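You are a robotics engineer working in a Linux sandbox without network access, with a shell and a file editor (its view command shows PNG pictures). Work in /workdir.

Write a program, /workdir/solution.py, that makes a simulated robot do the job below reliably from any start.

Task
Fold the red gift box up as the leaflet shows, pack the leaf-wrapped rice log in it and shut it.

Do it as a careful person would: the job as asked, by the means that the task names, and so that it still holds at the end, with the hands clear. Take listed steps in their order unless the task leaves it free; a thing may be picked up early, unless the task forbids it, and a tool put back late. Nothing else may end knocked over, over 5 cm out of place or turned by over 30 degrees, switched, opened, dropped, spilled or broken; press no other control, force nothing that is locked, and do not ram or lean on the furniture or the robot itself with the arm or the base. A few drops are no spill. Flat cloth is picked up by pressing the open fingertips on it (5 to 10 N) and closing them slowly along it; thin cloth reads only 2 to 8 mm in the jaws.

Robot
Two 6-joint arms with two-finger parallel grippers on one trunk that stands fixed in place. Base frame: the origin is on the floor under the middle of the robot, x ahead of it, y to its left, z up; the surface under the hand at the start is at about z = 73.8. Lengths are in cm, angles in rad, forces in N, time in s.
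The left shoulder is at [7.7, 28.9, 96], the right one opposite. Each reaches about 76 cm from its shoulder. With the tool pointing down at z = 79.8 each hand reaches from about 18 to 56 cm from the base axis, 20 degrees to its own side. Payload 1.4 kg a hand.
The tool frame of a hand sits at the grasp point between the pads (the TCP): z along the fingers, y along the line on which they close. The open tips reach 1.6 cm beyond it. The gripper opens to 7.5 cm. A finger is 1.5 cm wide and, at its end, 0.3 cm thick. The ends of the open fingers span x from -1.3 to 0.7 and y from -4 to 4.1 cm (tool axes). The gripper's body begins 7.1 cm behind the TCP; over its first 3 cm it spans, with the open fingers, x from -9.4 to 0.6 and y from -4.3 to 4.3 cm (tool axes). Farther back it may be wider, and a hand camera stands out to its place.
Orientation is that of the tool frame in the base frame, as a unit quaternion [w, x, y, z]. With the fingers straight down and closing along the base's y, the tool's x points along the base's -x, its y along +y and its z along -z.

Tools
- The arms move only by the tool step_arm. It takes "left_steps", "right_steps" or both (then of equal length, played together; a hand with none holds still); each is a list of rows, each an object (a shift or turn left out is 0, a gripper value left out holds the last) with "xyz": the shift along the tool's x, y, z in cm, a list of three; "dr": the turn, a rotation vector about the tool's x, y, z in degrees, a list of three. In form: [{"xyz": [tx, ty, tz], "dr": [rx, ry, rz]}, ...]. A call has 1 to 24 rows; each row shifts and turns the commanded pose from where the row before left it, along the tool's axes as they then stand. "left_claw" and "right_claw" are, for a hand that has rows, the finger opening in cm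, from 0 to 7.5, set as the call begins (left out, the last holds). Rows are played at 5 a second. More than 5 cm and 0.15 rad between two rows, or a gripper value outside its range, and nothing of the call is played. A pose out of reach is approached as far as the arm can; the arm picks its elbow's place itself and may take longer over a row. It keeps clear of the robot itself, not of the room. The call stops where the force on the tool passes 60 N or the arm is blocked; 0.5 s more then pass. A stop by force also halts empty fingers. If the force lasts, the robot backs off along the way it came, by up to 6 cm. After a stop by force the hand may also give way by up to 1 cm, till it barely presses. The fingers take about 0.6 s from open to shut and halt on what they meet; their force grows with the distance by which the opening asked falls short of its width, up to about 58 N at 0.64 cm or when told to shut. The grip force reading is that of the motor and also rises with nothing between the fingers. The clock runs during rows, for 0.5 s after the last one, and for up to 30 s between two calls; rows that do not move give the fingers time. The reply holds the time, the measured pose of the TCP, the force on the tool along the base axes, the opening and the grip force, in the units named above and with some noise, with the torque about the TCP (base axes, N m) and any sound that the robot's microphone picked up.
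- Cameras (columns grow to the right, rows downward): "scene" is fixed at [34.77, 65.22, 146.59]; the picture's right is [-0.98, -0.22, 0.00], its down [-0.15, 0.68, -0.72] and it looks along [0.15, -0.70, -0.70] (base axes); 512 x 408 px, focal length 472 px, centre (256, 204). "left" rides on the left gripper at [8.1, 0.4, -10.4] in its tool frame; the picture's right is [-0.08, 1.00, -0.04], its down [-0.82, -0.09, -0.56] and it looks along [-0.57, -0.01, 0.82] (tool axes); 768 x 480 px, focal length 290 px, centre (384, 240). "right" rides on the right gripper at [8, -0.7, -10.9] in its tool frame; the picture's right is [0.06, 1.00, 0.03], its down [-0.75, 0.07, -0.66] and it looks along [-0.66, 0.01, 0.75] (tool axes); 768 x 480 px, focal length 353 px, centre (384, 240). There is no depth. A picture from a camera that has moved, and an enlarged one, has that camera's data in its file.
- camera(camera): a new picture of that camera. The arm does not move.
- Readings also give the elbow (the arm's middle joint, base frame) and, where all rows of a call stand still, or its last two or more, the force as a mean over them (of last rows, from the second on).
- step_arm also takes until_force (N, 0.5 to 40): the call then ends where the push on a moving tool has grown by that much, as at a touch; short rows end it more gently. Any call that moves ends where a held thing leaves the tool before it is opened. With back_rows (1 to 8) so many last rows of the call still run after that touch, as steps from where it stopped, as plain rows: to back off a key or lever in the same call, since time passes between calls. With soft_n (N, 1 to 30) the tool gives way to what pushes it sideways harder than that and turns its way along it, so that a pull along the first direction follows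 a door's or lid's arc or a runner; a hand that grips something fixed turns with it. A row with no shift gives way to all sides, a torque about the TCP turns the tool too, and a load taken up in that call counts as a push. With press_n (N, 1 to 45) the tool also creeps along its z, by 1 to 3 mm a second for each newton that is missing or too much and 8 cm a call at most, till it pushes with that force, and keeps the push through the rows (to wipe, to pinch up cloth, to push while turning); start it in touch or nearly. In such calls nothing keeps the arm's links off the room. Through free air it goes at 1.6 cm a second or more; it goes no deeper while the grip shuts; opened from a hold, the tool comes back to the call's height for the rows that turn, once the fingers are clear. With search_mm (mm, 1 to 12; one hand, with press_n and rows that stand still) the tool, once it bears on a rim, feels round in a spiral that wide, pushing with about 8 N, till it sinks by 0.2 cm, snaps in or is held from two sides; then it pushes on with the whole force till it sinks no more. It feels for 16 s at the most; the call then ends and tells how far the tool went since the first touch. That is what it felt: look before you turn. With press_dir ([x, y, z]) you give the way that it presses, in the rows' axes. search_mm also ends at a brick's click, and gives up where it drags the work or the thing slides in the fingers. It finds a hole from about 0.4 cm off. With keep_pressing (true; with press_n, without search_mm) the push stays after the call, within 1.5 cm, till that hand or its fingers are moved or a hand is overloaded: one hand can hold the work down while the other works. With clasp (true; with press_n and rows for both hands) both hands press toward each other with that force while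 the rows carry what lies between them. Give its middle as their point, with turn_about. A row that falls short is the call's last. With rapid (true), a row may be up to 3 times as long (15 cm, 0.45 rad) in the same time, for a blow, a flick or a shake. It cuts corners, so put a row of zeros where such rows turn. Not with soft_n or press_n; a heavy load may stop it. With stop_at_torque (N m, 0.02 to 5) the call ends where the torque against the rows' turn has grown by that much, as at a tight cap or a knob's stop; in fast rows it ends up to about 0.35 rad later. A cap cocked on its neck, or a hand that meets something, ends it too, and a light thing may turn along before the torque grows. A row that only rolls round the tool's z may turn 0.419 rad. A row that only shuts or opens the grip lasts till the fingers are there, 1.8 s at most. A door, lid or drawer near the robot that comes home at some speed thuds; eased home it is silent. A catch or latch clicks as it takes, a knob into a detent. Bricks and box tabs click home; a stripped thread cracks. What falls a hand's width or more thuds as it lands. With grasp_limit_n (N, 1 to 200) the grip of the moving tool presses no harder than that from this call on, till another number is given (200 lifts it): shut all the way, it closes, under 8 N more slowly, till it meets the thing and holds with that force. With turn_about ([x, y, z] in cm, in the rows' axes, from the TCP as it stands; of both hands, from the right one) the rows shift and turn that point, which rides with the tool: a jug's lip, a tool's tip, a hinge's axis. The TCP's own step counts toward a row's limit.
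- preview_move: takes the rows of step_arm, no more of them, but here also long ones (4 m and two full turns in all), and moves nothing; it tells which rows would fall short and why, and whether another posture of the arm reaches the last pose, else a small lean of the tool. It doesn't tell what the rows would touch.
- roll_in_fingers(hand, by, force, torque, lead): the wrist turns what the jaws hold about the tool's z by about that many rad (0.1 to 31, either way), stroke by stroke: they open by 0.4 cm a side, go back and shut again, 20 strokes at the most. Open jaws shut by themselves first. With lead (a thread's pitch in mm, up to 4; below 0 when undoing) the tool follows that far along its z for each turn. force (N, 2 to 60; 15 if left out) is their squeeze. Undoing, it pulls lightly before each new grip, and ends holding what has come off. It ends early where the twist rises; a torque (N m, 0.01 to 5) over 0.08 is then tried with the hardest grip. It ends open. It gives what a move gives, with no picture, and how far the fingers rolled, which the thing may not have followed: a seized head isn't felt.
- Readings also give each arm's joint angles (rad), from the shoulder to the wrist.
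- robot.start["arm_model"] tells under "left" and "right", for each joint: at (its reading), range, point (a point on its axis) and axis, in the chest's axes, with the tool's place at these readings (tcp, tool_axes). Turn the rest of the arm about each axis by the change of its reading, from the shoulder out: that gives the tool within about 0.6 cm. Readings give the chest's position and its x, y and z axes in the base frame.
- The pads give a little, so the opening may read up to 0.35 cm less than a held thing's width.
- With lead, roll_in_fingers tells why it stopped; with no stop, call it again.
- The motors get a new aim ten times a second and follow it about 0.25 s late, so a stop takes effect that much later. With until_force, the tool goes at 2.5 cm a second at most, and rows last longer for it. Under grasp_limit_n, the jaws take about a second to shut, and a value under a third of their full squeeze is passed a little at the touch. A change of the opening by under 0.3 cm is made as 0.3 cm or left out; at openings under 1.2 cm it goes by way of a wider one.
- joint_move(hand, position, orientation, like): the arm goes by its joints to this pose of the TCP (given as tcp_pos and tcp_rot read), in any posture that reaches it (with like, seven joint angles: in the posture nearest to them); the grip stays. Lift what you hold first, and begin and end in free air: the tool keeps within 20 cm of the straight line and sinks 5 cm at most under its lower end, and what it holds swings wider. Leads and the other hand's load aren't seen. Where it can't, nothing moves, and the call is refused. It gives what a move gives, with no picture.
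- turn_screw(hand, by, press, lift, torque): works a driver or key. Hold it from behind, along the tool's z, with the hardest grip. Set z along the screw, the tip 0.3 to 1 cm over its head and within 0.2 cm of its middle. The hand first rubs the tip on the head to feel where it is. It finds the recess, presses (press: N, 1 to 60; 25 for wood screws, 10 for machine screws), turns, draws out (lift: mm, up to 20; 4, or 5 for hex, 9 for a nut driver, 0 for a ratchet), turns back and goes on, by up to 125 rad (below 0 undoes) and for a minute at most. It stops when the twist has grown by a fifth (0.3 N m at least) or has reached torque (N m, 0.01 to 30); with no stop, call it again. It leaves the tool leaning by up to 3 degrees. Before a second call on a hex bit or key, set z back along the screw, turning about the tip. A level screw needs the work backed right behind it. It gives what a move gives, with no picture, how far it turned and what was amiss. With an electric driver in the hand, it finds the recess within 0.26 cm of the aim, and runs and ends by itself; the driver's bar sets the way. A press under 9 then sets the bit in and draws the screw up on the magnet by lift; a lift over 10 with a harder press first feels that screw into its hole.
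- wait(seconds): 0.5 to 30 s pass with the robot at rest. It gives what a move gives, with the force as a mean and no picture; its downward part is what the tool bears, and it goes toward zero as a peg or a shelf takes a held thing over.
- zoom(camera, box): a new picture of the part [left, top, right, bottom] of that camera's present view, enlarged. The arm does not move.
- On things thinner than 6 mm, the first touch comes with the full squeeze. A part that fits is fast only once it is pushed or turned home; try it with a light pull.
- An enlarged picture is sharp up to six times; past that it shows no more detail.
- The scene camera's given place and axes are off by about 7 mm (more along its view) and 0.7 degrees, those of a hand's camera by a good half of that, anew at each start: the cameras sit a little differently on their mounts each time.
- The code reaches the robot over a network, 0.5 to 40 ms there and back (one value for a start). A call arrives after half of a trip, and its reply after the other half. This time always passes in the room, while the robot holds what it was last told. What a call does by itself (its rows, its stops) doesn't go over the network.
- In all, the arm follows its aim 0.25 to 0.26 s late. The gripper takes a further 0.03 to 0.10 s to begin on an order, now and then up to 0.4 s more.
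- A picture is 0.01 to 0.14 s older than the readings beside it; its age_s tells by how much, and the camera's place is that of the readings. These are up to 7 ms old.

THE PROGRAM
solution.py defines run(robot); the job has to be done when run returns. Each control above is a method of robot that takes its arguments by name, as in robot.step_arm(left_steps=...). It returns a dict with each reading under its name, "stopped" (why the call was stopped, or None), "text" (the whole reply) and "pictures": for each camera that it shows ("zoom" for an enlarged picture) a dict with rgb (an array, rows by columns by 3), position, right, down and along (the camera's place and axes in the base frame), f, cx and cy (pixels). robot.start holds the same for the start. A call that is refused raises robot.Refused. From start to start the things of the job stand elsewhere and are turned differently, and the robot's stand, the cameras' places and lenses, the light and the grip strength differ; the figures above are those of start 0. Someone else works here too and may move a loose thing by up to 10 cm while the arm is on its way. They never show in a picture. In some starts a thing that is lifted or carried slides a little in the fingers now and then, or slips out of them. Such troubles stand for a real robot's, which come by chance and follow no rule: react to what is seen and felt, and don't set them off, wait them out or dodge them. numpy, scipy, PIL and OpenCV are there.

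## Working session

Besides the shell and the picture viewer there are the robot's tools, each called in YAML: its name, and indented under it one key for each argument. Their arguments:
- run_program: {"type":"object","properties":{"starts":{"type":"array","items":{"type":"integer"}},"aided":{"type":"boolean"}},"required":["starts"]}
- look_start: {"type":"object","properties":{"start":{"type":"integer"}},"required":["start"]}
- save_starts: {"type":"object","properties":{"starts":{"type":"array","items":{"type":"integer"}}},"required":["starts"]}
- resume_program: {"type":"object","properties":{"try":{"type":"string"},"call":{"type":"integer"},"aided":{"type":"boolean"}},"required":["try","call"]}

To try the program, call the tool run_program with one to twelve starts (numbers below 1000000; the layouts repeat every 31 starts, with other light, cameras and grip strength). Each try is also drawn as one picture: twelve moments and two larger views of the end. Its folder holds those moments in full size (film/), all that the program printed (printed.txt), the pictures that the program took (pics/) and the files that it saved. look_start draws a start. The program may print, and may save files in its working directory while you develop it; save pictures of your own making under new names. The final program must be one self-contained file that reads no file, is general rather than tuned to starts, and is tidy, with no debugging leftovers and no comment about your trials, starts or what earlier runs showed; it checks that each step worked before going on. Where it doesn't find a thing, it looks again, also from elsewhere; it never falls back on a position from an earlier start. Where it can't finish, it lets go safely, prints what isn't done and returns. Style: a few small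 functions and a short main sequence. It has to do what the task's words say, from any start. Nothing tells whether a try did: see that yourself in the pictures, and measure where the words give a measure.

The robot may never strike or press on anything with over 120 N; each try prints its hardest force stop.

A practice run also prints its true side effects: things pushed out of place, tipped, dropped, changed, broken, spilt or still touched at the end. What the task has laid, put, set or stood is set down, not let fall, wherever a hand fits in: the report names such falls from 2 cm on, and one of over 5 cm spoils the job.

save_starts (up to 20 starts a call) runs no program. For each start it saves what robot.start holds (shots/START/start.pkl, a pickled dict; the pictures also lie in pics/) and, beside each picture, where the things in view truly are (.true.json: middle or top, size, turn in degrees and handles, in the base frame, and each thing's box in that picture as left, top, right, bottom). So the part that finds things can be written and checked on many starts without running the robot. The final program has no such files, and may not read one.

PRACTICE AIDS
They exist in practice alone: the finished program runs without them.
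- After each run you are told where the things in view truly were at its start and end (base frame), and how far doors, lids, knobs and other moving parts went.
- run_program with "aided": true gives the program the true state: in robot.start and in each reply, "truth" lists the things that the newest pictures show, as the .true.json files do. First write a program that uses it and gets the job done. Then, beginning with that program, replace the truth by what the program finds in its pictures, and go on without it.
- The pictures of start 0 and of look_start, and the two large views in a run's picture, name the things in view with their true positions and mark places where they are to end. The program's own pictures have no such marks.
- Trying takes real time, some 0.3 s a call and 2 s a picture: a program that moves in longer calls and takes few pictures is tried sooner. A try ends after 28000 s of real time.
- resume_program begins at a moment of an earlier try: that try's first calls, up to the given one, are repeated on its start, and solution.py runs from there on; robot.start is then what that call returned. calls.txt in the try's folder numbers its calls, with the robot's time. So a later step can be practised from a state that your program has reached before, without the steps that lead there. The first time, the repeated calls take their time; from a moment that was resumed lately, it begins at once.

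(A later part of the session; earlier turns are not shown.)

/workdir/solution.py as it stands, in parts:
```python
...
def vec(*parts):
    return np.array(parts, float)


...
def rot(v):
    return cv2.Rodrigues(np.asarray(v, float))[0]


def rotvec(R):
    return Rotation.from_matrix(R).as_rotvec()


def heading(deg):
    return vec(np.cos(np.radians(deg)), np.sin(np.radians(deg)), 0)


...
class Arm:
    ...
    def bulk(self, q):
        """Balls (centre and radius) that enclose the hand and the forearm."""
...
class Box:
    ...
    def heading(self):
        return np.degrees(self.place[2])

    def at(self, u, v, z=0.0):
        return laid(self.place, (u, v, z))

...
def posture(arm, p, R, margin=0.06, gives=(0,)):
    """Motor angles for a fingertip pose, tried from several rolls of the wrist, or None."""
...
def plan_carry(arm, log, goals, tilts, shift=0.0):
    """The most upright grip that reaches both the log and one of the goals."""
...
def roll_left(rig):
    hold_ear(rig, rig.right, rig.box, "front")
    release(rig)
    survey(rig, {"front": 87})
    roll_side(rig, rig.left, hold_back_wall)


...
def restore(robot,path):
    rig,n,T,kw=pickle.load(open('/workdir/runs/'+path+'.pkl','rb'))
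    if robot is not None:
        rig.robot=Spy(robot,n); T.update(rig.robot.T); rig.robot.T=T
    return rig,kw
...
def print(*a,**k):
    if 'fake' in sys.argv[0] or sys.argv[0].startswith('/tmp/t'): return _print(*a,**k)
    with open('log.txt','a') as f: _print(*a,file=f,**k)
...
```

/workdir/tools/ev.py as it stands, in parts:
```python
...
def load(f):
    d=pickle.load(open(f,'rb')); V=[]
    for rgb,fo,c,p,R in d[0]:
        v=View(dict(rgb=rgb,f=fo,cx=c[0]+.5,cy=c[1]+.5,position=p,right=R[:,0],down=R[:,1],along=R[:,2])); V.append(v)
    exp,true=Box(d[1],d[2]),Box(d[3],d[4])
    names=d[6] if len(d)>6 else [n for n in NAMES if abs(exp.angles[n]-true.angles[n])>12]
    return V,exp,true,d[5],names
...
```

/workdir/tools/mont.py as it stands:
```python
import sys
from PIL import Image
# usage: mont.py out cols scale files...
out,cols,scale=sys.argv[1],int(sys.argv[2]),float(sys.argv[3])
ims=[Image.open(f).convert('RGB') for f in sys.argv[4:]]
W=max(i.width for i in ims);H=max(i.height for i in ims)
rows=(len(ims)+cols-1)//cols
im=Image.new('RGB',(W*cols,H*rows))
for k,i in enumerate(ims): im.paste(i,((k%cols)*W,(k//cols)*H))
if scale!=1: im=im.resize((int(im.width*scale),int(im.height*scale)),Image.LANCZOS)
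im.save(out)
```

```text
truly, at the end (base frame, cm): red gift box middle [40.0, 1.4, 73.9], turned -90.0 degrees; red gift box left wall top middle [39.9, 10.3, 79.6], turned to 90.8 degrees (shut 90.0, open 0.0); red gift box left outer wall middle [39.9, 10.5, 76.8], turned to 89.5 degrees (shut 90.0, open 0.0); red gift box left lid wing middle [39.9, 9.5, 77.3], turned to 96.3 degrees (shut 90.0, open 0.0); red gift box left inner wall middle [39.9, 10.0, 76.8], turned to 88.5 degrees (shut 90.0, open 0.0); red gift box right wall top middle [40.0, -7.4, 79.6], turned to 92.9 degrees (shut 90.0, open 0.0); red gift box right outer wall middle [40.0, -7.7, 76.8], turned to 89.5 degrees (shut 90.0, open 0.0); red gift box right lid wing middle [40.0, -6.6, 77.3], turned to 95.9 degrees (shut 90.0, open 0.0); red gift box right inner wall middle [40.0, -7.1, 76.8], turned to 86.4 degrees (shut 90.0, open 0.0); red gift box lid middle [39.9, 1.4, 79.4], turned to 91.1 degrees (shut 90.0, open 0.0); red gift box front wall middle [34.8, 1.4, 76.7], turned to 89.1 degrees (shut 90.0, open 0.0); red gift box tuck flap middle [35.0, 1.4, 76.6], turned to 88.5 degrees (shut 90.0, open 0.0); filter chamber middle [40.8, -48.2, 76.4], turned -81.0 degrees; red gift box back wall middle [45.0, 1.5, 76.8], turned to 91.3 degrees (shut 90.0, open 0.0); glass with sweet milk middle [36.3, -56.9, 77.9], turned -125.0 degrees
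truly, parts that move: red gift box left front ear turns from 90 (shut) to 0 (open) degrees: -0 at the start, -19.3 to 172 on the way, 89.7 at the end; red gift box left inner wall turns from 90 (shut) to 0 (open) degrees: -0 at the start, -0.3 to 134.2 on the way, 88.5 at the end; red gift box left wall top turns from 90 (shut) to 0 (open) degrees: -0 at the start, -1.6 to 94.2 on the way, 90.8 at the end; red gift box left outer wall turns from 90 (shut) to 0 (open) degrees: -0 at the start, -0.1 to 90.6 on the way, 89.5 at the end; red gift box left back ear turns from 90 (shut) to 0 (open) degrees: -0 at the start, -11.7 to 171.2 on the way, 89.5 at the end; red gift box front wall turns from 90 (shut) to 0 (open) degrees: -0 at the start, -0 to 146.3 on the way, 89.1 at the end; red gift box tuck flap turns from 90 (shut) to 0 (open) degrees: 0 at the start, 0 to 118.9 on the way, 88.5 at the end; red gift box back wall turns from 90 (shut) to 0 (open) degrees: -0 at the start, -0.7 to 146.3 on the way, 91.3 at the end

start 15: the program ran to its end; ended at 1150 s after 710 calls; force stops 0; side effects: none; picture: runs/091_start15/film.png
truly, at the start (base frame, cm): red gift box middle [54.5, 19.5, 73.1], turned 44.0 degrees; leaf-wrapped rice log middle [66.4, -16.8, 75.2], turned 93.0 degrees; red gift box inside top [54.2, 19.8, 73.2], turned 44.0 degrees; glass with sweet milk middle [38.7, -51.6, 77.2], turned -103.0 degrees; red gift box left lid wing middle [36.0, 23.9, 73.1], turned to -0.0 degrees (shut 90.0, open 0.0); red gift box left back ear middle [41.1, 17.5, 73.1], turned to -0.0 degrees (shut 90.0, open 0.0); filter chamber middle [48.3, -40.2, 75.7], turned -78.0 degrees; red gift box lid middle [43.5, 31.0, 73.1], turned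 to -0.0 degrees (shut 90.0, open 0.0); filter plate middle [51.1, -51.2, 74.1], turned -137.0 degrees; red gift box left wall top middle [43.6, 9.2, 73.1], turned to -0.0 degrees (shut 90.0, open 0.0); red gift box left outer wall middle [45.8, 11.3, 73.1], turned to 0.0 degrees (shut 90.0, open 0.0); red gift box left inner wall middle [41.4, 7.1, 73.1], turned to -0.0 degrees (shut 90.0, open 0.0); red gift box back wall middle [49.0, 25.3, 73.1], turned to 0.0 degrees (shut 90.0, open 0.0); red gift box tuck flap middle [38.3, 36.4, 73.1], turned to 0.0 degrees (shut 90.0, open 0.0); red gift box left front ear middle [51.9, 6.3, 73.1], turned to -0.0 degrees (shut 90.0, open 0.0); coffee serving tray middle [42.0, -71.7, 74.1], turned -99.0 degrees
truly, at the end (base frame, cm): red gift box middle [41.4, 3.1, 73.1], turned -91.0 degrees; red gift box left wall top middle [41.6, 12.0, 78.8], turned to 93.6 degrees (shut 90.0, open 0.0); red gift box left outer wall middle [41.6, 12.2, 76.0], turned to 89.5 degrees (shut 90.0, open 0.0); red gift box left lid wing middle [41.5, 11.2, 76.5], turned to 92.9 degrees (shut 90.0, open 0.0); red gift box left inner wall middle [41.6, 11.7, 76.0], turned to 85.6 degrees (shut 90.0, open 0.0); red gift box right wall top middle [41.3, -5.8, 78.8], turned to 94.5 degrees (shut 90.0, open 0.0); red gift box lid middle [41.4, 3.1, 78.6], turned to 91.2 degrees (shut 90.0, open 0.0); red gift box front wall middle [36.3, 3.2, 75.9], turned to 89.2 degrees (shut 90.0, open 0.0); red gift box tuck flap middle [36.5, 3.2, 75.8], turned to 88.4 degrees (shut 90.0, open 0.0); red gift box right outer wall middle [41.3, -6.0, 76.0], turned to 89.6 degrees (shut 90.0, open 0.0); red gift box right lid wing middle [41.3, -5.1, 76.5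], turned to 92.9 degrees (shut 90.0, open 0.0); red gift box right inner wall middle [41.3, -5.5, 76.0], turned to 84.8 degrees (shut 90.0, open 0.0); filter chamber middle [48.3, -40.2, 75.7], turned -78.0 degrees; glass with sweet milk middle [38.7, -51.6, 77.2], turned -103.0 degrees; red gift box back wall middle [46.5, 3.0, 76.0], turned to 91.2 degrees (shut 90.0, open 0.0)
truly, parts that move: red gift box left lid wing turns from 90 (shut) to 0 (open) degrees: -0 at the start, -0 to 160.2 on the way, 92.9 at the end; red gift box left back ear turns from 90 (shut) to 0 (open) degrees: -0 at the start, -6.3 to 171.1 on the way, 89.5 at the end; red gift box lid turns from 90 (shut) to 0 (open) degrees: -0 at the start, -51.2 to 91.2 on the way, 91.2 at the end; red gift box left wall top turns from 90 (shut) to 0 (open) degrees: -0 at the start, -0.1 to 103.1 on the way, 93.6 at the end; red gift box left outer wall turns from 90 (shut) to 0 (open) degrees: 0 at the start, -0.1 to 90.6 on the way, 89.5 at the end; red gift box left inner wall turns from 90 (shut) to 0 (open) degrees: -0 at the start, -0 to 105.2 on the way, 85.6 at the end; red gift box back wall turns from 90 (shut) to 0 (open) degrees: 0 at the start, 0 to 144.3 on the way, 91.2 at the end; red gift box tuck flap turns from 90 (shut) to 0 (open) degrees: 0 at the start, 0 to 115.5 on the way, 88.4 at the end

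start 16: the program ran to its end; ended at 1251 s after 768 calls; force stops 0; side effects: phin chamber was pushed out of place; picture: runs/091_start16/film.png
truly, at the start (base frame, cm): red gift box middle [38.5, 12.0, 73.2], turned 7.0 degrees; leaf-wrapped rice log middle [51.7, -5.2, 75.3], turned 40.0 degrees; red gift box inside top [38.5, 12.4, 73.3], turned 7.0 degrees; glass with sweet milk middle [40.1, -46.5, 77.0], turned -137.0 degrees; filter chamber middle [42.0, -33.1, 75.7], turned -87.0 degrees; red gift box back wall middle [37.6, 20.0, 73.2], turned to -0.0 degrees (shut 90.0, open 0.0); red gift box left back ear middle [26.6, 18.5, 73.2], turned to -0.0 degrees (shut 90.0, open 0.0); red gift box lid middle [36.7, 27.7, 73.2], turned to 0.0 degrees (shut 90.0, open 0.0); red gift box left lid wing middle [26.4, 26.6, 73.2], turned to 0.0 degrees (shut 90.0, open 0.0); filter plate middle [50.2, -37.2, 74.1], turned -73.0 degrees; red gift box left outer wall middle [26.6, 10.7, 73.2], turned to -0.0 degrees (shut 90.0, open 0.0); red gift box left wall top middle [23.6, 10.3, 73.2], turned to -0.0 degrees (shut 90.0, open 0.0); red gift box tuck flap middle [35.8, 35.2, 73.2], turned to 0.0 degrees (shut 90.0, open 0.0); coffee serving tray middle [52.0, -58.2, 74.2], turned -128.0 degrees; red gift box right back ear middle [48.6, 21.1, 73.2], turned to -0.0 degrees (shut 90.0, open 0.0); red gift box right lid wing middle [47.0, 29.0, 73.2], turned to -0.0 degrees (shut 90.0, open 0.0)
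truly, at the end (base frame, cm): red gift box middle [41.0, 4.0, 73.2], turned -90.0 degrees; leaf-wrapped rice log middle [48.7, 0.8, 75.3], turned -180.0 degrees; red gift box inside top [41.4, 4.0, 73.3], turned -90.0 degrees; red gift box left lid wing middle [46.2, 14.4, 84.0], turned to 0.2 degrees (shut 90.0, open 0.0); red gift box left wall top middle [41.0, 12.9, 78.9], turned to 93.1 degrees (shut 90.0, open 0.0); red gift box tuck flap middle [45.5, 4.0, 91.3], turned to 20.1 degrees (shut 90.0, open 0.0); red gift box left outer wall middle [41.0, 13.1, 76.1], turned to 89.5 degrees (shut 90.0, open 0.0); red gift box right lid wing middle [46.0, -6.3, 84.0], turned to 4.6 degrees (shut 90.0, open 0.0); red gift box left inner wall middle [41.0, 12.6, 76.1], turned to 86.1 degrees (shut 90.0, open 0.0); red gift box right wall top middle [41.0, -4.8, 78.9], turned to 92.6 degrees (shut 90.0, open 0.0); filter chamber middle [43.5, -38.2, 75.7], turned -116.0 degrees; red gift box lid middle [46.2, 4.0, 83.9], turned to -1.8 degrees (shut 90.0, open 0.0); red gift box front wall middle [35.9, 4.1, 76.0], turned to 89.4 degrees (shut 90.0, open 0.0); red gift box right outer wall middle [41.0, -5.1, 76.1], turned to 89.5 degrees (shut 90.0, open 0.0); red gift box right inner wall middle [41.0, -4.6, 76.1], turned to 86.7 degrees (shut 90.0, open 0.0); glass with sweet milk middle [40.1, -46.5, 77.0], turned -137.0 degrees
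truly, parts that move: red gift box back wall turns from 90 (shut) to 0 (open) degrees: -0 at the start, -0.7 to 145.5 on the way, 90.4 at the end; red gift box left back ear turns from 90 (shut) to 0 (open) degrees: -0 at the start, -10 to 171.8 on the way, 89.4 at the end; red gift box lid turns from 90 (shut) to 0 (open) degrees: 0 at the start, -51.3 to 28.5 on the way, -1.8 at the end; red gift box left lid wing turns from 90 (shut) to 0 (open) degrees: 0 at the start, 0 to 0.3 on the way, 0.2 at the end; red gift box left outer wall turns from 90 (shut) to 0 (open) degrees: -0 at the start, -0.4 to 90.6 on the way, 89.5 at the end; red gift box left wall top turns from 90 (shut) to 0 (open) degrees: -0 at the start, -2.9 to 101.1 on the way, 93.1 at the end; red gift box tuck flap turns from 90 (shut) to 0 (open) degrees: 0 at the start, 0 to 47.2 on the way, 20.1 at the end; red gift box right back ear turns from 90 (shut) to 0 (open) degrees: -0 at the start, -10 to 162.7 on the way, 89.5 at the end

start 18: the program ran to its end; ended at 1342 s after 879 calls; force stops 0; side effects: none; picture: runs/091_start18/film.png
truly, at the start (base frame, cm): red gift box middle [51.4, -1.0, 73.6], turned 30.0 degrees; leaf-wrapped rice log middle [54.4, -21.0, 75.7], turned -126.0 degrees; red gift box inside top [51.2, -0.6, 73.7], turned 30.0 degrees; glass with sweet milk middle [37.4, -54.2, 77.7], turned -78.0 degrees; red gift box left lid wing middle [34.4, 7.6, 73.6], turned to -0.0 degrees (shut 90.0, open 0.0); filter chamber middle [44.2, -42.8, 76.2], turned -146.0 degrees; red gift box left back ear middle [37.9, 0.3, 73.6], turned to -0.0 degrees (shut 90.0, open 0.0); red gift box tuck flap middle [39.7, 19.2, 73.6], turned to 0.0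 degrees (shut 90.0, open 0.0); red gift box lid middle [43.5, 12.7, 73.6], turned to -0.0 degrees (shut 90.0, open 0.0); coffee serving tray middle [47.3, -70.6, 74.6], turned -82.0 degrees; red gift box left inner wall middle [35.7, -10.0, 73.6], turned to -0.0 degrees (shut 90.0, open 0.0); red gift box left wall top middle [38.3, -8.5, 73.6], turned to -0.0 degrees (shut 90.0, open 0.0); red gift box back wall middle [47.4, 5.9, 73.6], turned to 0.0 degrees (shut 90.0, open 0.0); red gift box left outer wall middle [41.0, -6.9, 73.6], turned to 0.0 degrees (shut 90.0, open 0.0); filter plate middle [54.0, -45.4, 74.5], turned -141.0 degrees; red gift box right lid wing middle [52.4, 18.0, 73.6], turned to -0.0 degrees (shut 90.0, open 0.0)
truly, at the end (base frame, cm): red gift box left wall top middle [43.5, 12.7, 79.3], turned to 94.4 degrees (shut 90.0, open 0.0); red gift box left lid wing middle [43.3, 11.9, 77.0], turned to 94.4 degrees (shut 90.0, open 0.0); red gift box left outer wall middle [43.5, 12.9, 76.5], turned to 89.5 degrees (shut 90.0, open 0.0); red gift box left inner wall middle [43.4, 12.4, 76.5], turned to 84.9 degrees (shut 90.0, open 0.0); red gift box right wall top middle [41.3, -5.0, 79.3], turned to 93.4 degrees (shut 90.0, open 0.0); red gift box front wall middle [37.3, 4.5, 76.4], turned to 89.4 degrees (shut 90.0, open 0.0); red gift box tuck flap middle [37.5, 4.4, 76.3], turned to 88.2 degrees (shut 90.0, open 0.0); red gift box lid middle [42.4, 3.9, 79.1], turned to 91.4 degrees (shut 90.0, open 0.0); red gift box right outer wall middle [41.3, -5.2, 76.5], turned to 89.5 degrees (shut 90.0, open 0.0); red gift box right inner wall middle [41.3, -4.7, 76.5], turned to 85.9 degrees (shut 90.0, open 0.0); filter chamber middle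 [44.2, -42.8, 76.2], turned -146.0 degrees; red gift box back wall middle [47.4, 3.2, 76.5], turned to 91.1 degrees (shut 90.0, open 0.0); glass with sweet milk middle [37.4, -54.2, 77.7], turned -78.0 degrees; filter plate middle [54.0, -45.4, 74.5], turned -141.0 degrees
truly, parts that move: red gift box left lid wing turns from 90 (shut) to 0 (open) degrees: -0 at the start, -0 to 162.4 on the way, 94.4 at the end; red gift box left back ear turns from 90 (shut) to 0 (open) degrees: -0 at the start, -18.2 to 170.5 on the way, 89.5 at the end; red gift box tuck flap turns from 90 (shut) to 0 (open) degrees: 0 at the start, 0 to 118.3 on the way, 88.2 at the end; red gift box lid turns from 90 (shut) to 0 (open) degrees: -0 at the start, -53.4 to 91.4 on the way, 91.4 at the end; red gift box left inner wall turns from 90 (shut) to 0 (open) degrees: -0 at the start, -0.4 to 106.9 on the way, 84.9 at the end; red gift box left wall top turns from 90 (shut) to 0 (open) degrees: -0 at the start, -0.5 to 99.9 on the way, 94.4 at the end; red gift box back wall turns from 90 (shut) to 0 (open) degrees: 0 at the start, -0.3 to 148.5 on the way, 91.1 at the end; red gift box left outer wall turns from 90 (shut) to 0 (open) degrees: 0 at the start, -0.1 to 90.7 on the way, 89.5 at the end
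```

```bash
cd /workdir; cat tools/l.sh tools/part.sh; grep -c Trouble runs/091_start*/log.txt | tr '\n' ' '; ls runs/091_start8 | grep -v "^sv" | tr '\n' ' '; cat runs/091_start8/printed.txt | head; for s in 8 11 16 5 6 10 12 14 15 18; do echo "== $s"; sed -n '/SAVED roll_right/,/SAVED pack/p' runs/091_start$s/log.txt | grep -v SAVED | cut -c1-150 | head -12; done
```

```text
#!/bin/bash
# l.sh RUN_startS [width]: log without tip/aim/box columns
sed 's/aim \[[^]]*\]//; s/tip \[[^]]*\]//; s/, 7[0-9]\.[0-9]\]/]/; s/ t0 / /; s/  */ /g; s/stopped in row \([0-9]*\) (\([a-z]*\) hand): the held thing left.*/slip \2/' /workdir/runs/$1/log.txt | cut -c1-${2:-150}
#!/bin/bash
# part.sh run from_step [lines]
sed -n "/SAVED $2/,\$p" /workdir/runs/$1/log.txt | grep -v array | sed 's/tip \[[^]]*\] aim \[[^]]*\]//; s/, 7[0-9]\.[0-9]\]/]/; s/  */ /g; s/\. / /g; s/\.\]/]/g; s/\[ /[/g; s/ t0//; s/ {}//; s/ box / /' | cut -c1-${4:-170} | head -${3:-40}
runs/091_start10/log.txt:1 runs/091_start11/log.txt:0 runs/091_start12/log.txt:2 runs/091_start14/log.txt:0 runs/091_start15/log.txt:1 runs/091_start16/log.txt:3 runs/091_start18/log.txt:0 runs/091_start27/log.txt:3 runs/091_start5/log.txt:2 runs/091_start6/log.txt:0 runs/091_start7/log.txt:3 runs/091_start8/log.txt:0 calls.txt face_front.pkl film film.png fold_ears.pkl fold_flaps.pkl lay_ready.pkl lift_sides.pkl log.txt pack.pkl pics printed.txt raise_back.pkl raise_front.pkl roll_left.pkl roll_right.pkl set_up.pkl shut.pkl solution.py == 8
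#562 over 3.79 tip [41.52  5.56  7.75] aim [42.04  6.21  8.55] F [-3. -2. -2.] box [41.6, 5.7, 74.0] -3 t0 
#564 down 3.79 tip [42.05  5.87  1.18] aim [42.07  5.88  0.72] F [-4. -2.  3.] box [42.2, 6.1, 74.0] -3 t0 
#571 survey [42.2  6. ] -3  {} box [42.2, 6.1, 74.0] -3 t0 
== 11
#530 over 3.83 tip [41.36  2.06  7.78] aim [41.81  2.66  8.57] F [-3. -2. -2.] box [41.2, 1.6, 74.1] -2 t0 
#532 down 3.83 tip [41.58  2.2   1.41] aim [41.77  2.32  0.76] F [-0.  0.  4.] box [41.2, 1.6, 74.1] -2 t0 
#539 survey [41.4  1.9] -2  {} box [41.2, 1.6, 74.1] -2 t0 
== 16
#580 over 4.43 tip [42.58  0.61  7.89] aim [43.06  1.19  8.57] F [-2. -2. -2.] box [35.7, 16.5, 73.2] -26 t0 B=90 lid=-25
#582 down 4.46 tip [42.63  0.5   0.7 ] aim [42.99  0.86  0.77] F [-2. -1.  1.] box [34.8, 18.6, 73.2] -32 t0 lid=-27
#589 survey [41.5 15.1] -33 OFF[ 6.5  -3.12 -0.  ] {F:89>29 B:90>99 lid:-26>9 tuck:11>-9 iL:179>187 wL:0>-22 oR:90>82 iR:179>194 wR:-0>12} box [34.7, 
#592 survey [39.8 15. ] -33 OFF[ 4.82 -3.22 -0.01] {F:89>-4 B:90>112 tuck:11>-5 wL:0>-27 wR:-0>11} box [34.7, 18.6, 73.2] -32 t0 
#605 survey [41.2 12. ] -7 OFF[ 5.28 -0.58  0.  ] {F:90>11 B:90>122 lid:-26>-43 tuck:11>-3 wL:0>-43 wR:-2>8} box [35.6, 12.9, 73.2] -7 t0 F=90 tR=93 w
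#608 survey [40.6 12.3] -7 OFF[ 4.76 -0.3   0.  ] {F:90>16 B:90>131 lid:-26>-60 tuck:11>4 wL:0>-41} box [35.6, 12.9, 73.2] -7 t0 
#619 survey [39.  12.1] -7 OFF[ 3.17 -0.42  0.  ] {F:90>53 B:90>121 lid:-26>-55 wL:0>-22} box [35.6, 12.9, 73.2] -7 t0 
#622 survey [38.3 12.2] -8 OFF[ 2.42 -0.38 -0.  ] {F:90>64 B:90>112 lid:-26>-48} box [35.6, 12.9, 73.2] -7 t0 
#633 survey [40.7  4.6] -8  {} box [40.4, 4.7, 73.2] -7 t0 lid=-25
   DESYNC? right [ 0.02 -0.   -0.   -0.    0.01  0.02]
Trouble in pack: the log is not in sight
   at [('pack', 1590), ('pack_log', 1309), ('pick_log', 931), ('spot_log', 908)]
== 5
#687 over 4.35 tip [41.3   2.86  7.64] aim [41.88  3.56  8.56] F [-4. -3. -3.] box [41.6, 3.0, 73.2] 0 t0 
#689 down 4.35 tip [41.71  3.12  1.08] aim [41.87  3.24  0.75] F [-3. -1.  2.] box [42.2, 3.4, 73.2] 0 t0 
#696 survey [42.3  3.2] -0  {} box [42.2, 3.4, 73.2] 0 t0 
== 6
#576 over 4.52 tip [40.93  3.7   7.35] aim [41.46  4.55  8.55] F [-2. -2. -4.] box [41.5, 17.7, 73.5] -2 t0 tR=93 iR=86
#578 down 4.55 tip [41.13  4.14  2.04] aim [41.46  4.23  0.74] F [-3. -2.  5.] box [41.6, 18.8, 73.5] -3 t0 
#585 survey [41.6 19. ] -2  {} box [41.6, 18.8, 73.5] -3 t0 
#588 survey [41.6 19. ] -2  {} box [41.6, 18.8, 73.5] -3 t0 
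#601 survey [41.8  4.3] 1  {} box [41.7, 3.9, 73.5] 1 t0 F=90
#609 over 4.55 tip [41.79  4.14  7.56] aim [42.12  4.59  8.43] F [-3. -2. -2.] box [42.0, 18.5, 73.5] -3 t0 
#611 down 4.55 tip [42.11  4.35  1.94] aim [42.27  4.29  0.54] F [0. 1. 5.] box [42.0, 19.7, 73.5] -3 t0 
#618 survey [42.  19.9] -3  {} box [42.0, 19.7, 73.5] -3 t0 
#621 survey [42.  19.9] -3  {} box [42.0, 19.7, 73.5] -3 t0 
#634 survey [42.   4.3] 1  {} box [41.9, 4.1, 73.5] 1 t0 B=90 iR=87
#642 over 4.55 tip [41.75  4.19  7.34] aim [42.33  4.84  8.48] F [-3. -2. -4.] box [41.9, 4.8, 73.5] 1 t0 tR=92
#644 down 4.55 tip [41.81  4.15  1.83] aim [42.4   4.53  0.61] F [6. 5. 4.] box [41.9, 4.8, 73.5] 1 t0 
== 10
#752 over 4.48 tip [41.43  3.23  7.59] aim [41.88  4.22  8.7 ] F [-2. -2. -2.] box [41.5, 3.2, 73.9] -3 t0 
#754 down 4.51 tip [41.63  3.61  1.14] aim [41.75  3.83  0.91] F [-3. -1.  1.] box [41.5, 3.3, 73.9] -3 t0 
#761 survey [41.6  3. ] -2  {} box [41.8, 3.2, 73.9] -1 t0 
== 12
#601 over 4.35 tip [40.94  3.71  7.74] aim [41.64  4.48  8.76] F [-2. -2. -3.] box [39.9, 3.4, 74.3] 1 t0 
#603 down 4.35 tip [41.34  3.89  1.27] aim [41.36  3.99  0.91] F [-2. -2.  1.] box [40.0, 3.4, 74.3] 1 t0 
#610 survey [41.5  3.3] 2  {} box [40.3, 3.3, 74.3] 2 t0 
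== 14
#604 over 4.36 tip [39.99  2.14  7.86] aim [40.36  2.69  8.58] F [-6. -5. -3.] box [40.5, 1.4, 73.9] 0 t0 
#606 down 4.38 tip [40.11  2.14  0.79] aim [40.29  2.34  0.77] F [-0.  0.  0.] box [40.5, 1.4, 73.9] 0 t0 
#613 survey [40.1  2. ] 1  {} box [40.5, 1.4, 73.9] 0 t0 
== 15
#582 survey [42.1  3.1] 0  {} box [42.0, 2.6, 73.1] 0 t0 F=90 B=90?
#592 over 4.48 tip [42.35  3.65  8.13] aim [42.64  4.17  8.72] F [ 3.  0. -1.] box [42.0, 2.6, 73.1] 0 t0 
#594 down 4.48 tip [42.36  3.48  0.91] aim [42.46  3.74  0.91] F [2. 0. 0.] box [42.1, 2.7, 73.1] 0 t0 
#601 survey [42.4  3.2] 2  {} box [42.4, 2.7, 73.1] 1 t0 F=89 B=89?
== 18
#761 over 4.29 tip [41.93  4.19  7.59] aim [42.25  4.94  8.55] F [ 5.  3. -4.] box [42.4, 3.8, 73.6] -7 t0 
#763 down 4.29 tip [41.8   4.13  1.01] aim [42.26  4.61  0.73] F [4. 1. 4.] box [42.4, 3.8, 73.6] -7 t0 
#770 survey [41.8  4.3] -6  {} box [42.4, 3.8, 73.6] -7 t0 B=89? lid=-25
```

```bash
cd /workdir && grep -n "4\.5" runs/091_start8/calls.txt | cut -c1-200 | head -5; sed -n 30,56p runs/091_start8/calls.txt | cut -c1-110; ls runs/091_start8/pics | head -70 | grep png | tr '\n' ' '; cat tools/pc.py
```

```text
91:91 144.5 s step_arm
179:179 314.5 s step_arm
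202:202 364.5 s step_arm
210:210 384.5 s step_arm
283:283 514.5 s step_arm
30 43.4 s camera
31 46.4 s step_arm
32 46.4 s camera
33 49.1 s step_arm
34 49.1 s camera
35 52.1 s step_arm
36 52.2 s camera
37 52.4 s zoom
38 52.5 s camera
39 52.5 s camera
40 52.6 s camera
41 52.7 s camera
42 55.5 s step_arm
43 56.3 s joint_move
44 59.8 s step_arm
45 59.8 s camera
46 60.6 s step_arm
47 62.5 s step_arm
48 65.1 s step_arm
49 69.0 s step_arm
50 70.0 s step_arm
51 71.7 s step_arm
52 74.7 s step_arm
53 75.4 s joint_move
54 75.4 s camera
55 75.5 s camera
56 75.7 s zoom
000_left.png 000_right.png 000_scene.png 002_scene.png 003_zoom.png 005_left.png 008_left.png 010_left.png 013_left.png 015_left.png 018_left.png 020_left.png 023_scene.png 024_zoom.png 027_right.png 029_right.png 031_right.png 034_right.png 036_right.png 039_right.png 041_right.png 044_scene.png 045_zoom.png 046_scene.png 047_scene.png 048_scene.png 049_scene.png 054_right.png 065_scene.png 066_scene.png 067_zoom.png 076_left.png 077_right.png 078_scene.png 089_left.png """pc.py RUN_startS cols scale call... -> /tmp/m.png of the pictures taken at these calls"""
import os,sys,subprocess
d='/workdir/runs/%s/'%sys.argv[1]
calls=[l.split() for l in open(d+'calls.txt')]
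pics=sorted((f for f in os.listdir(d+'pics') if f.endswith('.png') and not f.startswith('000')),key=lambda f:int(f.split('_')[0]))
cc=[int(c[0]) for c in calls if c[3] in('camera','zoom')]
m=dict(zip(cc[::-1],pics[::-1]))
subprocess.run(['python3','/workdir/tools/mont.py','/tmp/m.png',sys.argv[2],sys.argv[3]]+[d+'pics/'+m[int(c)] for c in sys.argv[4:]])
```

```bash
cd /workdir && cat > /tmp/t3.py <<'E'
import sys,pickle
sys.path.insert(0,'/workdir')
import solution as S
for s in (8,11,5):
    for st in ('set_up','roll_right','pack'):
        T=pickle.load(open('/workdir/runs/091_start%d/%s.pkl'%(s,st),'rb'))[2]
        print(s,st,{k:v for k,v in T['leaf-wrapped rice log'].items() if k not in('name','box')})
for s in (12,16):
    for f in S.STEPS:
        try: T=pickle.load(open('/workdir/runs/091_start%d/%s.pkl'%(s,f.__name__),'rb'))[2]
        except: continue
        print(s,f.__name__,T['filter chamber']['centre'],T['filter chamber']['yaw'],end=' | ')
    print(T['filter chamber'])
E
python3 /tmp/t3.py; grep -h "over [0-9]\.\|down [0-9]\." runs/090_start*/log.txt | awk '{printf "%s ",$3}'; sed -n 548,566p runs/091_start8/calls.txt | tr '\n' ';'
```

```text
8 set_up {'centre': [61.9, -18.6, 76.1], 'size': [4.6, 12.5, 4.4], 'yaw': -50.0, 'tilt': 0, 'foot_top_z': [73.9, 78.3]}
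8 roll_right {'centre': [61.9, -18.6, 76.1], 'size': [4.6, 12.5, 4.4], 'yaw': -50.0, 'tilt': 0, 'foot_top_z': [73.9, 78.3]}
8 pack {'centre': [42.2, 6.8, 76.3], 'size': [4.6, 12.5, 4.4], 'yaw': -3.0, 'tilt': 0, 'foot_top_z': [74.1, 78.5]}
11 set_up {'centre': [61.7, -19.5, 76.2], 'size': [4.6, 12.5, 4.4], 'yaw': -37.0, 'tilt': 0, 'foot_top_z': [74.0, 78.4]}
11 roll_right {'centre': [61.7, -19.5, 76.2], 'size': [4.6, 12.5, 4.4], 'yaw': -37.0, 'tilt': 0, 'foot_top_z': [74.0, 78.4]}
11 pack {'centre': [41.5, 1.8, 76.4], 'size': [4.6, 12.5, 4.4], 'yaw': -3.0, 'tilt': 0, 'foot_top_z': [74.2, 78.6]}
5 set_up {'centre': [62.6, -18.8, 75.3], 'size': [4.6, 12.5, 4.4], 'yaw': 130.0, 'tilt': 0, 'foot_top_z': [73.1, 77.5]}
5 roll_right {'centre': [62.6, -18.8, 75.3], 'size': [4.6, 12.5, 4.4], 'yaw': 130.0, 'tilt': 0, 'foot_top_z': [73.1, 77.5]}
5 pack {'centre': [41.9, 3.6, 75.5], 'size': [4.6, 12.5, 4.4], 'yaw': -180.0, 'tilt': 0, 'foot_top_z': [73.3, 77.7]}
12 set_up [45.3, -32.1, 77.0] -112.0 | 12 lay_ready [45.3, -32.1, 77.0] -112.0 | 12 raise_front [45.3, -32.1, 77.0] -112.0 | 12 raise_back [45.3, -32.1, 77.0] -112.0 | 12 face_front [45.3, -32.1, 77.0] -112.0 | 12 lift_sides [45.3, -32.1, 77.0] -112.0 | 12 fold_ears [45.3, -32.1, 77.0] -112.0 | 12 roll_left [45.3, -32.1, 77.0] -112.0 | 12 roll_right [45.3, -32.1, 77.0] -112.0 | 12 pack [47.9, -37.6, 77.0] -146.0 | 12 fold_flaps [47.9, -37.6, 77.0] -146.0 | 12 shut [47.9, -37.6, 77.0] -146.0 | {'name': 'filter chamber', 'centre': [47.9, -37.6, 77.0], 'size': [5.8, 5.8, 5.5], 'yaw': -146.0, 'tilt': 0, 'foot_top_z': [74.2, 79.7]}
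16 set_up [42.0, -33.1, 75.7] -87.0 | 16 lay_ready [42.0, -33.1, 75.7] -87.0 | 16 raise_front [42.0, -33.1, 75.7] -87.0 | 16 raise_back [42.0, -33.1, 75.7] -87.0 | 16 face_front [42.0, -33.1, 75.7] -87.0 | 16 lift_sides [42.0, -33.1, 75.7] -87.0 | 16 fold_ears [42.0, -33.1, 75.7] -87.0 | 16 roll_left [42.0, -33.1, 75.7] -87.0 | 16 roll_right [43.5, -38.2, 75.7] -116.0 | {'name': 'filter chamber', 'centre': [43.5, -38.2, 75.7], 'size': [5.4, 5.4, 5.1], 'yaw': -116.0, 'tilt': 0, 'foot_top_z': [73.1, 78.2]}
4.53 4.53 4.32 4.32 4.49 4.49 4.38 4.38 4.45 4.45 4.45 4.45 4.42 4.42 4.45 4.47 4.41 4.41 4.43 4.43 548 887.5 s camera;549 887.6 s camera;550 887.6 s zoom;551 891.3 s camera;552 891.4 s camera;553 894.8 s step_arm;554 894.8 s camera;555 896.1 s step_arm;556 896.2 s camera;557 896.9 s step_arm;558 898.9 s step_arm;559 901.6 s step_arm;560 907.0 s step_arm;561 909.7 s step_arm;562 909.7 s zoom;563 911.9 s step_arm;564 911.9 s zoom;565 912.8 s step_arm;566 914.6 s step_arm;
```

```bash
cd /workdir && cat > /tmp/t4.py <<'E'
import sys,pickle,numpy as np
sys.path.insert(0,'/workdir')
import solution as S
for s in (12,16,8,11,6,5):
    rig=S.restore(None,'091_start%d/roll_right'%s)[0]; T=pickle.load(open('/workdir/runs/091_start%d/roll_left.pkl'%s,'rb'))[2]
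    l=T['leaf-wrapped rice log']; log=S.vec(*l['centre'][:2],np.radians(l['yaw']+90))+rig.off; ch=np.r_[np.array(T['filter chamber']['centre'][:2])+rig.off[:2],3]
    box=rig.box; arm=rig.right
    g=S.plan_carry(arm,log,[np.r_[box.at(0.6,0)[:2],box.place[2]+np.pi/2]],(0,))
    (p0,R0),(p,R)=g; b=p+18*S.heading(box.heading-90)+1.8*S.UP
    print(s,'z',R0[:,2],'x',R0[:,0],p0,'-> z',R[:,2],'x',R[:,0],p,'ch',ch)
    turn=S.rotvec(R@R0.T); out=[]
    for t in np.linspace(0,1,6):
        q=S.posture(arm,p0+1.8*S.UP*(1-t)+(b-p0)*t,S.rot(turn*t)@R0,0,(0,0.2)); B=arm.bulk(q); d=np.linalg.norm(B[:,:3]-ch,axis=1)-B[:,3]-3; out.append('%.1f(%d)'%(d.min(),d.argmin()))
    print('   ',*out)
E
python3 /tmp/t4.py; tools/part.sh 091_start12 roll_left 60 130 | grep -v "^#[0-9]* [0-9]*\.[0-9] \|lean" ; tools/part.sh 091_start16 roll_left 40 130 | grep "survey\|Trou" | head -6
```

```text
12 z [ 0.49  0.41 -0.77] x [-0.59 -0.49 -0.64] [ 63.89 -17.72   1.25] -> z [-0.01  0.64 -0.77] x [ 0.01 -0.77 -0.64] [41.57  4.18  1.25] ch [ 46.35 -32.16   3.  ]
    3.8(8) 1.5(8) 0.1(8) -0.5(8) -0.2(8) 0.9(8)
16 z [ 0.39  0.31 -0.87] x [-0.68 -0.54 -0.5 ] [ 62.38 -17.93   1.12] -> z [ 0.01  0.5  -0.87] x [-0.02 -0.87 -0.5 ] [43.21  1.05  1.12] ch [ 42.28 -33.43   3.  ]
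    8.0(8) 5.7(8) 3.9(8) 2.6(8) 1.7(8) 1.4(8)
8 z [ 0.39  0.32 -0.87] x [-0.67 -0.55 -0.5 ] [ 62.35 -18.32   1.12] -> z [ 0.03  0.5  -0.87] x [-0.05 -0.86 -0.5 ] [42.26  6.09  1.12] ch [ 40.85 -37.83   3.  ]
    11.2(8) 9.3(8) 8.0(8) 7.4(8) 7.4(8) 8.0(8)
11 z [ 0.3   0.4  -0.87] x [-0.52 -0.69 -0.5 ] [ 62.24 -18.67   1.12] -> z [ 0.02  0.5  -0.87] x [-0.03 -0.87 -0.5 ] [41.98  2.53  1.12] ch [ 39.85 -34.59   3.  ]
    11.0(8) 8.5(8) 6.4(8) 4.6(8) 3.3(8) 2.8(8)
6 z [ 0.39  0.32 -0.87] x [-0.67 -0.55 -0.5 ] [ 61.13 -19.02   1.12] -> z [-0.01  0.5  -0.87] x [ 0.02 -0.87 -0.5 ] [41.66  4.43  1.12] ch [ 35.43 -42.23   3.  ]
    16.4(8) 14.5(8) 13.1(8) 12.3(8) 11.9(8) 12.0(8)
5 z [ 0.38  0.32 -0.87] x [-0.66 -0.56 -0.5 ] [ 62.97 -18.61   1.12] -> z [ 0.    0.5  -0.87] x [-0.   -0.87 -0.5 ] [42.07  3.44  1.12] ch [ 46.37 -50.83   3.  ]
    19.3(8) 17.9(8) 17.1(8) 16.8(8) 17.1(8) 17.8(8)
SAVED roll_left call 497
#508 survey [41.7 2.9] -0 [40.6, 3.0] 0 F=90 lid=-24? eBR=93?
#515 survey [41.5 3.2] -0 [40.6, 3.2] 0 
#519 up F [-1 -1 2] [40.5, 3.3] 0 oR=90 tR=8 iR=21
#525 survey [41.4 3.3] -0 {iR?:14>6} [40.5, 3.3] 0 oR=46 iR=12?
#550 shut 0.59 F [0 -0 1] [40.4, 3.6] -1 eFR=90 eBR=89 tR=82 iR=99
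 !! 559 heard: click
#562 eased 1.10 F [4 4 2] [39.9, 3.2] 1 eBL=89 tR=96 iR=85
#570 survey [41 3.2] 1 {iR:179>183} [39.9, 3.3] 1 tR=95
#573 rim [-0.43 0.35 -0.35] F [-0 -3 25] [39.9, 3.3] 1 eFR=91 tR=96 iR=84
#579 survey [41 3.3] 1 {iR:179>184} [39.9, 3.4] 1 eFR=90
SAVED roll_right call 579
#601 over 4.35 F [-2 -2 -3] [39.9, 3.4] 1 
#603 down 4.35 F [-2 -2 1] [40.0, 3.4] 1 
#610 survey [41.5 3.3] 2 [40.3, 3.3] 2 
SAVED pack call 614
#621 tuck F [2 -2 4] [40.7, 3.3] 3 B=91 tuck=108
#632 survey [41.8 3.3] 3 {lid:-11>-7 tuck:60>64 iL:179>187} [40.7, 3.4] 3 lid=-11 tuck=60
#646 wing 1.09 F [-2 0 0] [40.7, 3.4] 3 F=90 lid=-2 tuck=65 eBL=90 wL=165
#657 survey [41.7 3.3] 3 {iL:179>187} [40.7, 3.4] 3 lid=-10 tuck=60 wL=95
#671 wing 1.02 F [-4 -1 0] [40.4, 3.7] 4 lid=-2 tuck=66 wR=163
#682 survey [41.2 3.5] 3 {tuck:60>68 iL:179>186 wR:95>99} [40.4, 3.7] 3 lid=-8 tuck=60 wR=95
SAVED fold_flaps call 682
#687 survey [40.9 3.5] 3 {iL:179>187} [40.2, 3.7] 3 
#690 [-0.09 0.11 -0.25] 3.2 F [5 -3 1] [40.2, 3.7] 3 tuck=64
#692 [0.07 0.13 -0.06] 3.3 F [-4 4 -1] [40.2, 3.7] 3 lid=3 tuck=79
#694 [-0.16 0.03 -0.27] 3.3 F [0 1 2] [40.2, 3.7] 3 lid=13 tuck=88
#696 [0.4 0.13 0.05] 3.5 F [5 -4 3] [40.2, 3.7] 3 lid=28 tuck=100
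#698 [0.37 0.08 -0.01] 3.6 F [-2 0 4] [40.3, 3.7] 3 lid=38 tuck=109
#700 [-0.01 0.1 0.04] 3.4 F [0 -1 2] [40.4, 3.7] 3 lid=58 tuck=122
#702 [-0.09 0.11 0.16] 3.4 F [0 -0 4] [40.4, 3.7] 3 lid=72
#704 [-0.46 0.09 -0.25] 3.8 F [-2 1 1] [40.4, 3.7] 3 F=89 lid=71 tuck=109
#706 [-0.86 0.03 -0.33] 4.4 F [-3 2 1] [40.4, 3.7] 3 lid=73 tuck=102
#708 [-0.05 -0.24 0.1 ] 4.9 F [-5 3 2] [39.5, 3.9] -1 lid=85 tuck=94
#710 [-0.14 -0.19 -0.27] 4.9 F [-6 3 3] [39.5, 3.9] -1 lid=91 tuck=88
#713 pressed F [-1 1 4] [39.5, 3.9] -1 
#722 survey [40.5 4 ] -1 {B:91>102 tuck:88>95 iL:179>186 wL:95>84 oR:90>98} [39.5, 3.9] -1 
SAVED shut call 722
#506 survey [42.9 0.7] -1 [42.7, 0.9] 0 iL=86
#516 survey [42.8 0.7] -1 {iR?:14>11} [42.6, 0.9] -1 oR=46 iR=12?
#561 survey [42.6 0.4] -1 {iL:179>187 iR:179>184} [42.3, 0.7] -1 
#570 survey [42.6 0.4] -1 {iL:179>187 iR:179>183} [42.3, 0.8] -1 
#589 survey [41.5 15.1] -33 OFF[6.5 -3.12 -0 ] {F:89>29 B:90>99 lid:-26>9 tuck:11>-9 iL:179>187 wL:0>-22 oR:90>82 iR:179>194 wR:-0
#592 survey [39.8 15 ] -33 OFF[4.82 -3.22 -0.01] {F:89>-4 B:90>112 tuck:11>-5 wL:0>-27 wR:-0>11} [34.7, 18.6] -32 
```

```bash
cd /workdir && grep -A1 Trouble runs/091_start{5,10,12,15,7,27}/log.txt | grep -v "^--" | sed 's/runs.091_start//; s/.log.txt//' | cut -c1-130; tools/part.sh 091_start27 set_up 12 150; tools/part.sh 091_start7 fold_ears 110 100 | grep -v "^#[0-9]* 1[149]\.[0-9] " | sed 's/F \[[^]]*\]//' | tr '\n' ';' | cut -c1-4200
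```

```text
5:Trouble in roll_right: a side has come undone
5-   at [('roll_right', 1585), ('roll_side', 1559)]
5:Trouble in roll_right: a side has come undone
5-   at [('roll_right', 1585), ('roll_side', 1559)]
10:Trouble in roll_left: a side has come undone
10-   at [('roll_left', 1581), ('roll_side', 1559)]
12:Trouble in roll_left: a side has come undone
12-   at [('roll_left', 1581), ('roll_side', 1559)]
12:Trouble in roll_left: a side has come undone
12-   at [('roll_left', 1581), ('roll_side', 1559)]
15:Trouble in roll_right: a side has come undone
15-   at [('roll_right', 1585), ('roll_side', 1559)]
7:Trouble in roll_right: a side does not lock
7-   at [('roll_right', 1585), ('roll_side', 1547), ('until', 1443)]
7:Trouble in roll_right: a side does not lock
7-   at [('roll_right', 1585), ('roll_side', 1547), ('until', 1443)]
7:Trouble in roll_right: a side does not lock
7-   at [('roll_right', 1585), ('roll_side', 1547), ('until', 1443)]
27:Trouble in lay_ready: the flat box could not be slid into reach
27-   at [('lay_ready', 1459), ('bring_blank', 1044)]
27:Trouble in lay_ready: the flat box could not be slid into reach
27-   at [('lay_ready', 1459), ('bring_blank', 1044)]
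27:Trouble in lay_ready: the flat box could not be slid into reach
27-   at [('lay_ready', 1459), ('bring_blank', 1044)]
SAVED set_up call 54
 lag 1.2 0.8 [4 -3 5] #65 shoved [52.91 8.95] -166.0 pred 53,9 -168 [52.5, 8.9] -166 
 lag 3.0 5.9 [-16 14 11] #75 shoved [53 2.2] 179.9 pred 53,-2 171 [52.5, 2.3] -180 
 lag 2.6 1.7 [-4 -9 5] #84 shoved [53.09 10.95] -178.3 pred 53,12 176 [52.6, 10.9] -178 
 lag 3.0 -2.6 [-5 -1 3] #93 shoved [48.81 0.58] 154.3 pred 52,3 165 [48.4, 0.6] 155 
 lag 2.0 0.2 [3 -2 5] #102 shoved [48.08 0.44] 151.6 pred 48,1 150 [47.7, 0.5] 152 
 lag 1.5 1.2 [5 -2 5] #111 shoved [48.09 0.42] 151.6 pred 48,0 150 [47.7, 0.5] 152 
 lag 3.0 1.2 [9 1 3] #120 shoved [49.58 2.53] 158.1 pred 49,3 160 [49.1, 2.5] 159 
 lag 1.5 1.2 [1 -2 2] #129 shoved [47.84 2.51] 151.0 pred 48,3 148 [47.4, 2.5] 151 
 lag 1.8 1.7 [-12 -7 7] #138 shoved [47.84 2.52] 151.0 pred 48,3 153 [47.4, 2.5] 151 
 lag 1.6 1.1 [-9 -6 6] #147 shoved [47.82 2.53] 151.0 pred 48,3 153 [47.4, 2.5] 151 
 lag 1.8 1.2 [-4 -5 6] #156 shoved [47.84 2.55] 151.0 pred 48,3 153 [47.4, 2.5] 151 
SAVED fold_ears call 482;#487 pressed  [42.7, 2.9] 5 F=92 B=63 eFR=89;#491 eased  [42.7, 2.9] 5 F=89 eFR=88;#498 survey [43.3 3.2] 5 [42.7, 2.9] 5 F=88;#503 pressed  [42.5, 2.9] 4 t1 F=87 B=92 eBR=89;#507 eased  [42.3, 2.9] 4 B=89;#510 survey [43 3.1] 4 [42.3, 2.9] 4 ;#514 up  [42.0, 2.7] 6 eBR=91 oL=90 tL=6 iL=25;#520 survey [42.7 2.8] 6 [42.0, 2.7] 7 oL=45 iL=17?;#529 8.4 0.2  [42.0, 2.7] 7 oL=90 tL=5 iL=22;#531 6.7 0.2  [42.0, 2.6] 7 B=90 tL=18 iL=39;#533 5.3 0.5  [42.0, 2.6] 7 tL=31 iL=43;#535 4.2 0.2  [42.0, 2.6] 7 eBR=92 tL=53 iL=44;#537 4.6 0.2  [42.0, 2.5] 7 tL=71 iL=45;#539 5.5 0.2  [42.0, 2.4] 7 eFL=93 eBL=94 oL=89 tL=93 iL=46;#541 6.4 0.4  [42.0, 2.3] 7 eFL=92 eBL=93 oL=90 tL=101 iL=51; !! 542 stopped in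 row 1 (left hand): the held thing left the tool; the commanded pose is now the st;#546 7.5 0.0  [41.9, 2.0] 8 B=89 eFL=90 eBL=90 eBR=94 oL=89 tL=91 iL=76;#548 shut 0.60  [41.9, 2.1] 8 oL=90 tL=73 iL=107;#554 lean 0 is 0 gap 0.57 g34 z1.8  [41.4, 2.4] 7 eBR=93 tL=74;#556 lean 4 is 5 gap 0.66 g35 z1.8  [41.4, 2.4] 7 tL=77 iL=103;#558 lean 8 is 9 gap 0.90 g36 z1.4  [41.4, 2.4] 7 tL=83 iL=98; !! 559 heard: click;#560 lean 12 is 13 gap 1.14 g38 z1.2  [41.4, 2.4] 7 B=90 tL=89 iL=92;#562 eased 1.44  [40.9, 2.6] 5 F=88;#570 survey [41.6 3 ] 5 [40.9, 2.6] 5 tL=88;#573 rim [-0.28 -0.32 -0.27]  [40.9, 2.6] 5 tL=94 iL=86;#579 survey [41.7 3 ] 5 [40.9, 2.6] 5 tL=93;SAVED roll_left call 579;#586 survey [41.5 3.3] 4 [40.8, 2.8] 5 iL=87;#590 up  [40.8, 2.8] 5 eFR=89 oR=85 tR=7 iR=35;#596 survey [41.5 3.3] 5 [40.8, 2.8] 5 oR=43 iR=22?;#605 8.4 0.2  [40.8, 2.9] 5 eFR=90 oR=90 tR=3 iR=24;#607 6.7 0.0  [40.8, 2.9] 5 tR=13 iR=45;#609 5.3 0.6  [40.8, 2.9] 5 tR=17 iR=56;#611 4.2 0.4  [40.8, 2.9] 5 tR=16 iR=80;#613 4.6 0.5  [40.8, 2.9] 5 eFR=91 tR=15 iR=99;#615 5.5 0.2  [40.8, 3.0] 5 eBR=91 oR=88 tR=14 iR=125;#617 6.4 0.4  [40.8, 3.1] 5 eFR=90 eBR=90 oR=90 tR=13 iR=138;#619 7.5 0.1  [40.7, 3.1] 5 tR=30 iR=135;#621 shut 0.54  [40.6, 3.0] 4 tR=52 iR=128;#627 lean 0 is -1 gap 0.54 g34 z1.8  [40.2, 2.7] 5 tL=92 iL=88 tR=54 iR=126;#629 lean 4 is -4 gap 0.63 g35 z1.8  [40.2, 2.7] 5 tR=57 iR=123;#631 lean 8 is -8 gap 0.84 g36 z1.2  [40.2, 2.7] 5 tR=60 iR=120;#633 lean 12 is -12 gap 1.11 g38 z1.2  [40.2, 2.7] 5 tR=63 iR=117;#635 lean 16 is -15 gap 1.35 g39 z1.1  [40.2, 2.7] 5 tR=64 iR=116;#637 lean 20 is -20 gap 1.77 g35 z1.1  [40.2, 2.7] 5 tR=65 iR=115;#639 eased 2.16  [40.0, 2.6] 6 lid=-23 tR=61 iR=118;#647 survey [40.9 3.2] 7 [40.2, 2.8] 7 eBR=89? oR=52 tR=35 iR=74;#654 survey [40.7 3.5] 6 {eFR:90>102}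 [40.1, 3.0] 7 oR=51;#663 8.4 0.0  [40.0, 3.1] 7 oR=59;#665 6.7 -0.0  [40.0, 3.1] 7 oR=74;#667 5.3 0.0  [40.0, 3.1] 7 oR=80;#669 4.2 -0.2  [40.0, 3.1] 7 oR=85;#671 4.6 0.1  [40.0, 3.1] 7 oR=87 tR=39 iR=83;#673 5.5 0.1  [40.0, 3.1] 7 eBR=90 tR=44 iR=98;#675 6.4 0.1  [40.0, 3.2] 7 oR=88 tR=47 iR=107;#677 7.5 -0.1  [40.0, 3.2] 7 eBR=89 oR=89 tR=50 iR=115;#679 shut 0.54  [40.0, 3.3] 7 eBR=90 oR=90 tR=54 iR=126;#685 lean 0 is -0 gap 0.54 g35 z2.0  [40.0, 3.2] 7 tL=91 iR=125;#687 lean 4 is -4 gap 0.63 g36 z1.9  [40.0, 3.2] 7 F=89 tR=57 iR=122;#689 lean 8 is -8 gap 0.81 g36 z1.4  [40.0, 3.2] 7 tR=61 iR=119;#691 lean 12 is -12 gap 1.08 g39 z1.4  [40.0, 3.2] 7 tR=64 iR=116;#693 lean 16 is -15 gap 1.32 g39 z1.3  [40.0, 3.2] 7 tR=66 iR=114;#695 lean 20 is -19 gap 1.65 g36 z1.3  [40.0, 3.2] 7 ;#697 eased 2.13  [39.9, 3.1] 7 tR=67 iR=113;#705 survey [40.6 3.5] 7 [40.0, 3.1] 8 eBR=89? oR=52? tR=37 iR=74;#712 survey [40.5 3.8] 7 [39.9, 3.3] 8 iL=90 oR=51;#721 8.4 0.1  [39.9, 3.3] 8 oR=60;#723 6.7 -0.2  [39.9, 3.3] 8 oR=74;#725 5.3 -0.0  [39.9, 3.3] 8 oR=80;#727 4.2 -0.2  [39.9, 3.4] 8 oR=86;#729 4.6 -0.0  [39.9, 3.4] 8 oR=89 tR=40 iR=82;#731 5.5 0.0  [39.9, 3.5] 8 eBR=90 oR=87 tR=45 iR=98;#733 6.4 0.1  [39.9, 3.5] 8 oR=89 tR=49 iR=107;#735 7.5 -0.2  [39.9, 3.6] 8 eBR=89 tR=52 iR=114;#737 shut 0.54  [39.9, 3.5] 8 eBR=90 oR=90 tR=56 iR=124;#743 lean 0 is -0 gap 0.54 g35 z1.8  [39.7, 3.4] 8 tL=90;#745 lean 4 is -5 gap 0.63 g36 z1.8  [39.7, 3.4] 8 tR=59 iR=121;#747 lean 8 is -8 gap 0.84 g37 z1.2  [39.7, 3.4] 8 tR=62 iR=118;#749 lean 12 is -12 gap 1.11 g39 z1.2  [39.7, 3.4] 8 tR=65 iR=115;#751 lean 16 is -15 gap 1.32 g39 z1.2  [39.7, 3.4] 8 tR=67 iR=113;#753 lean
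```

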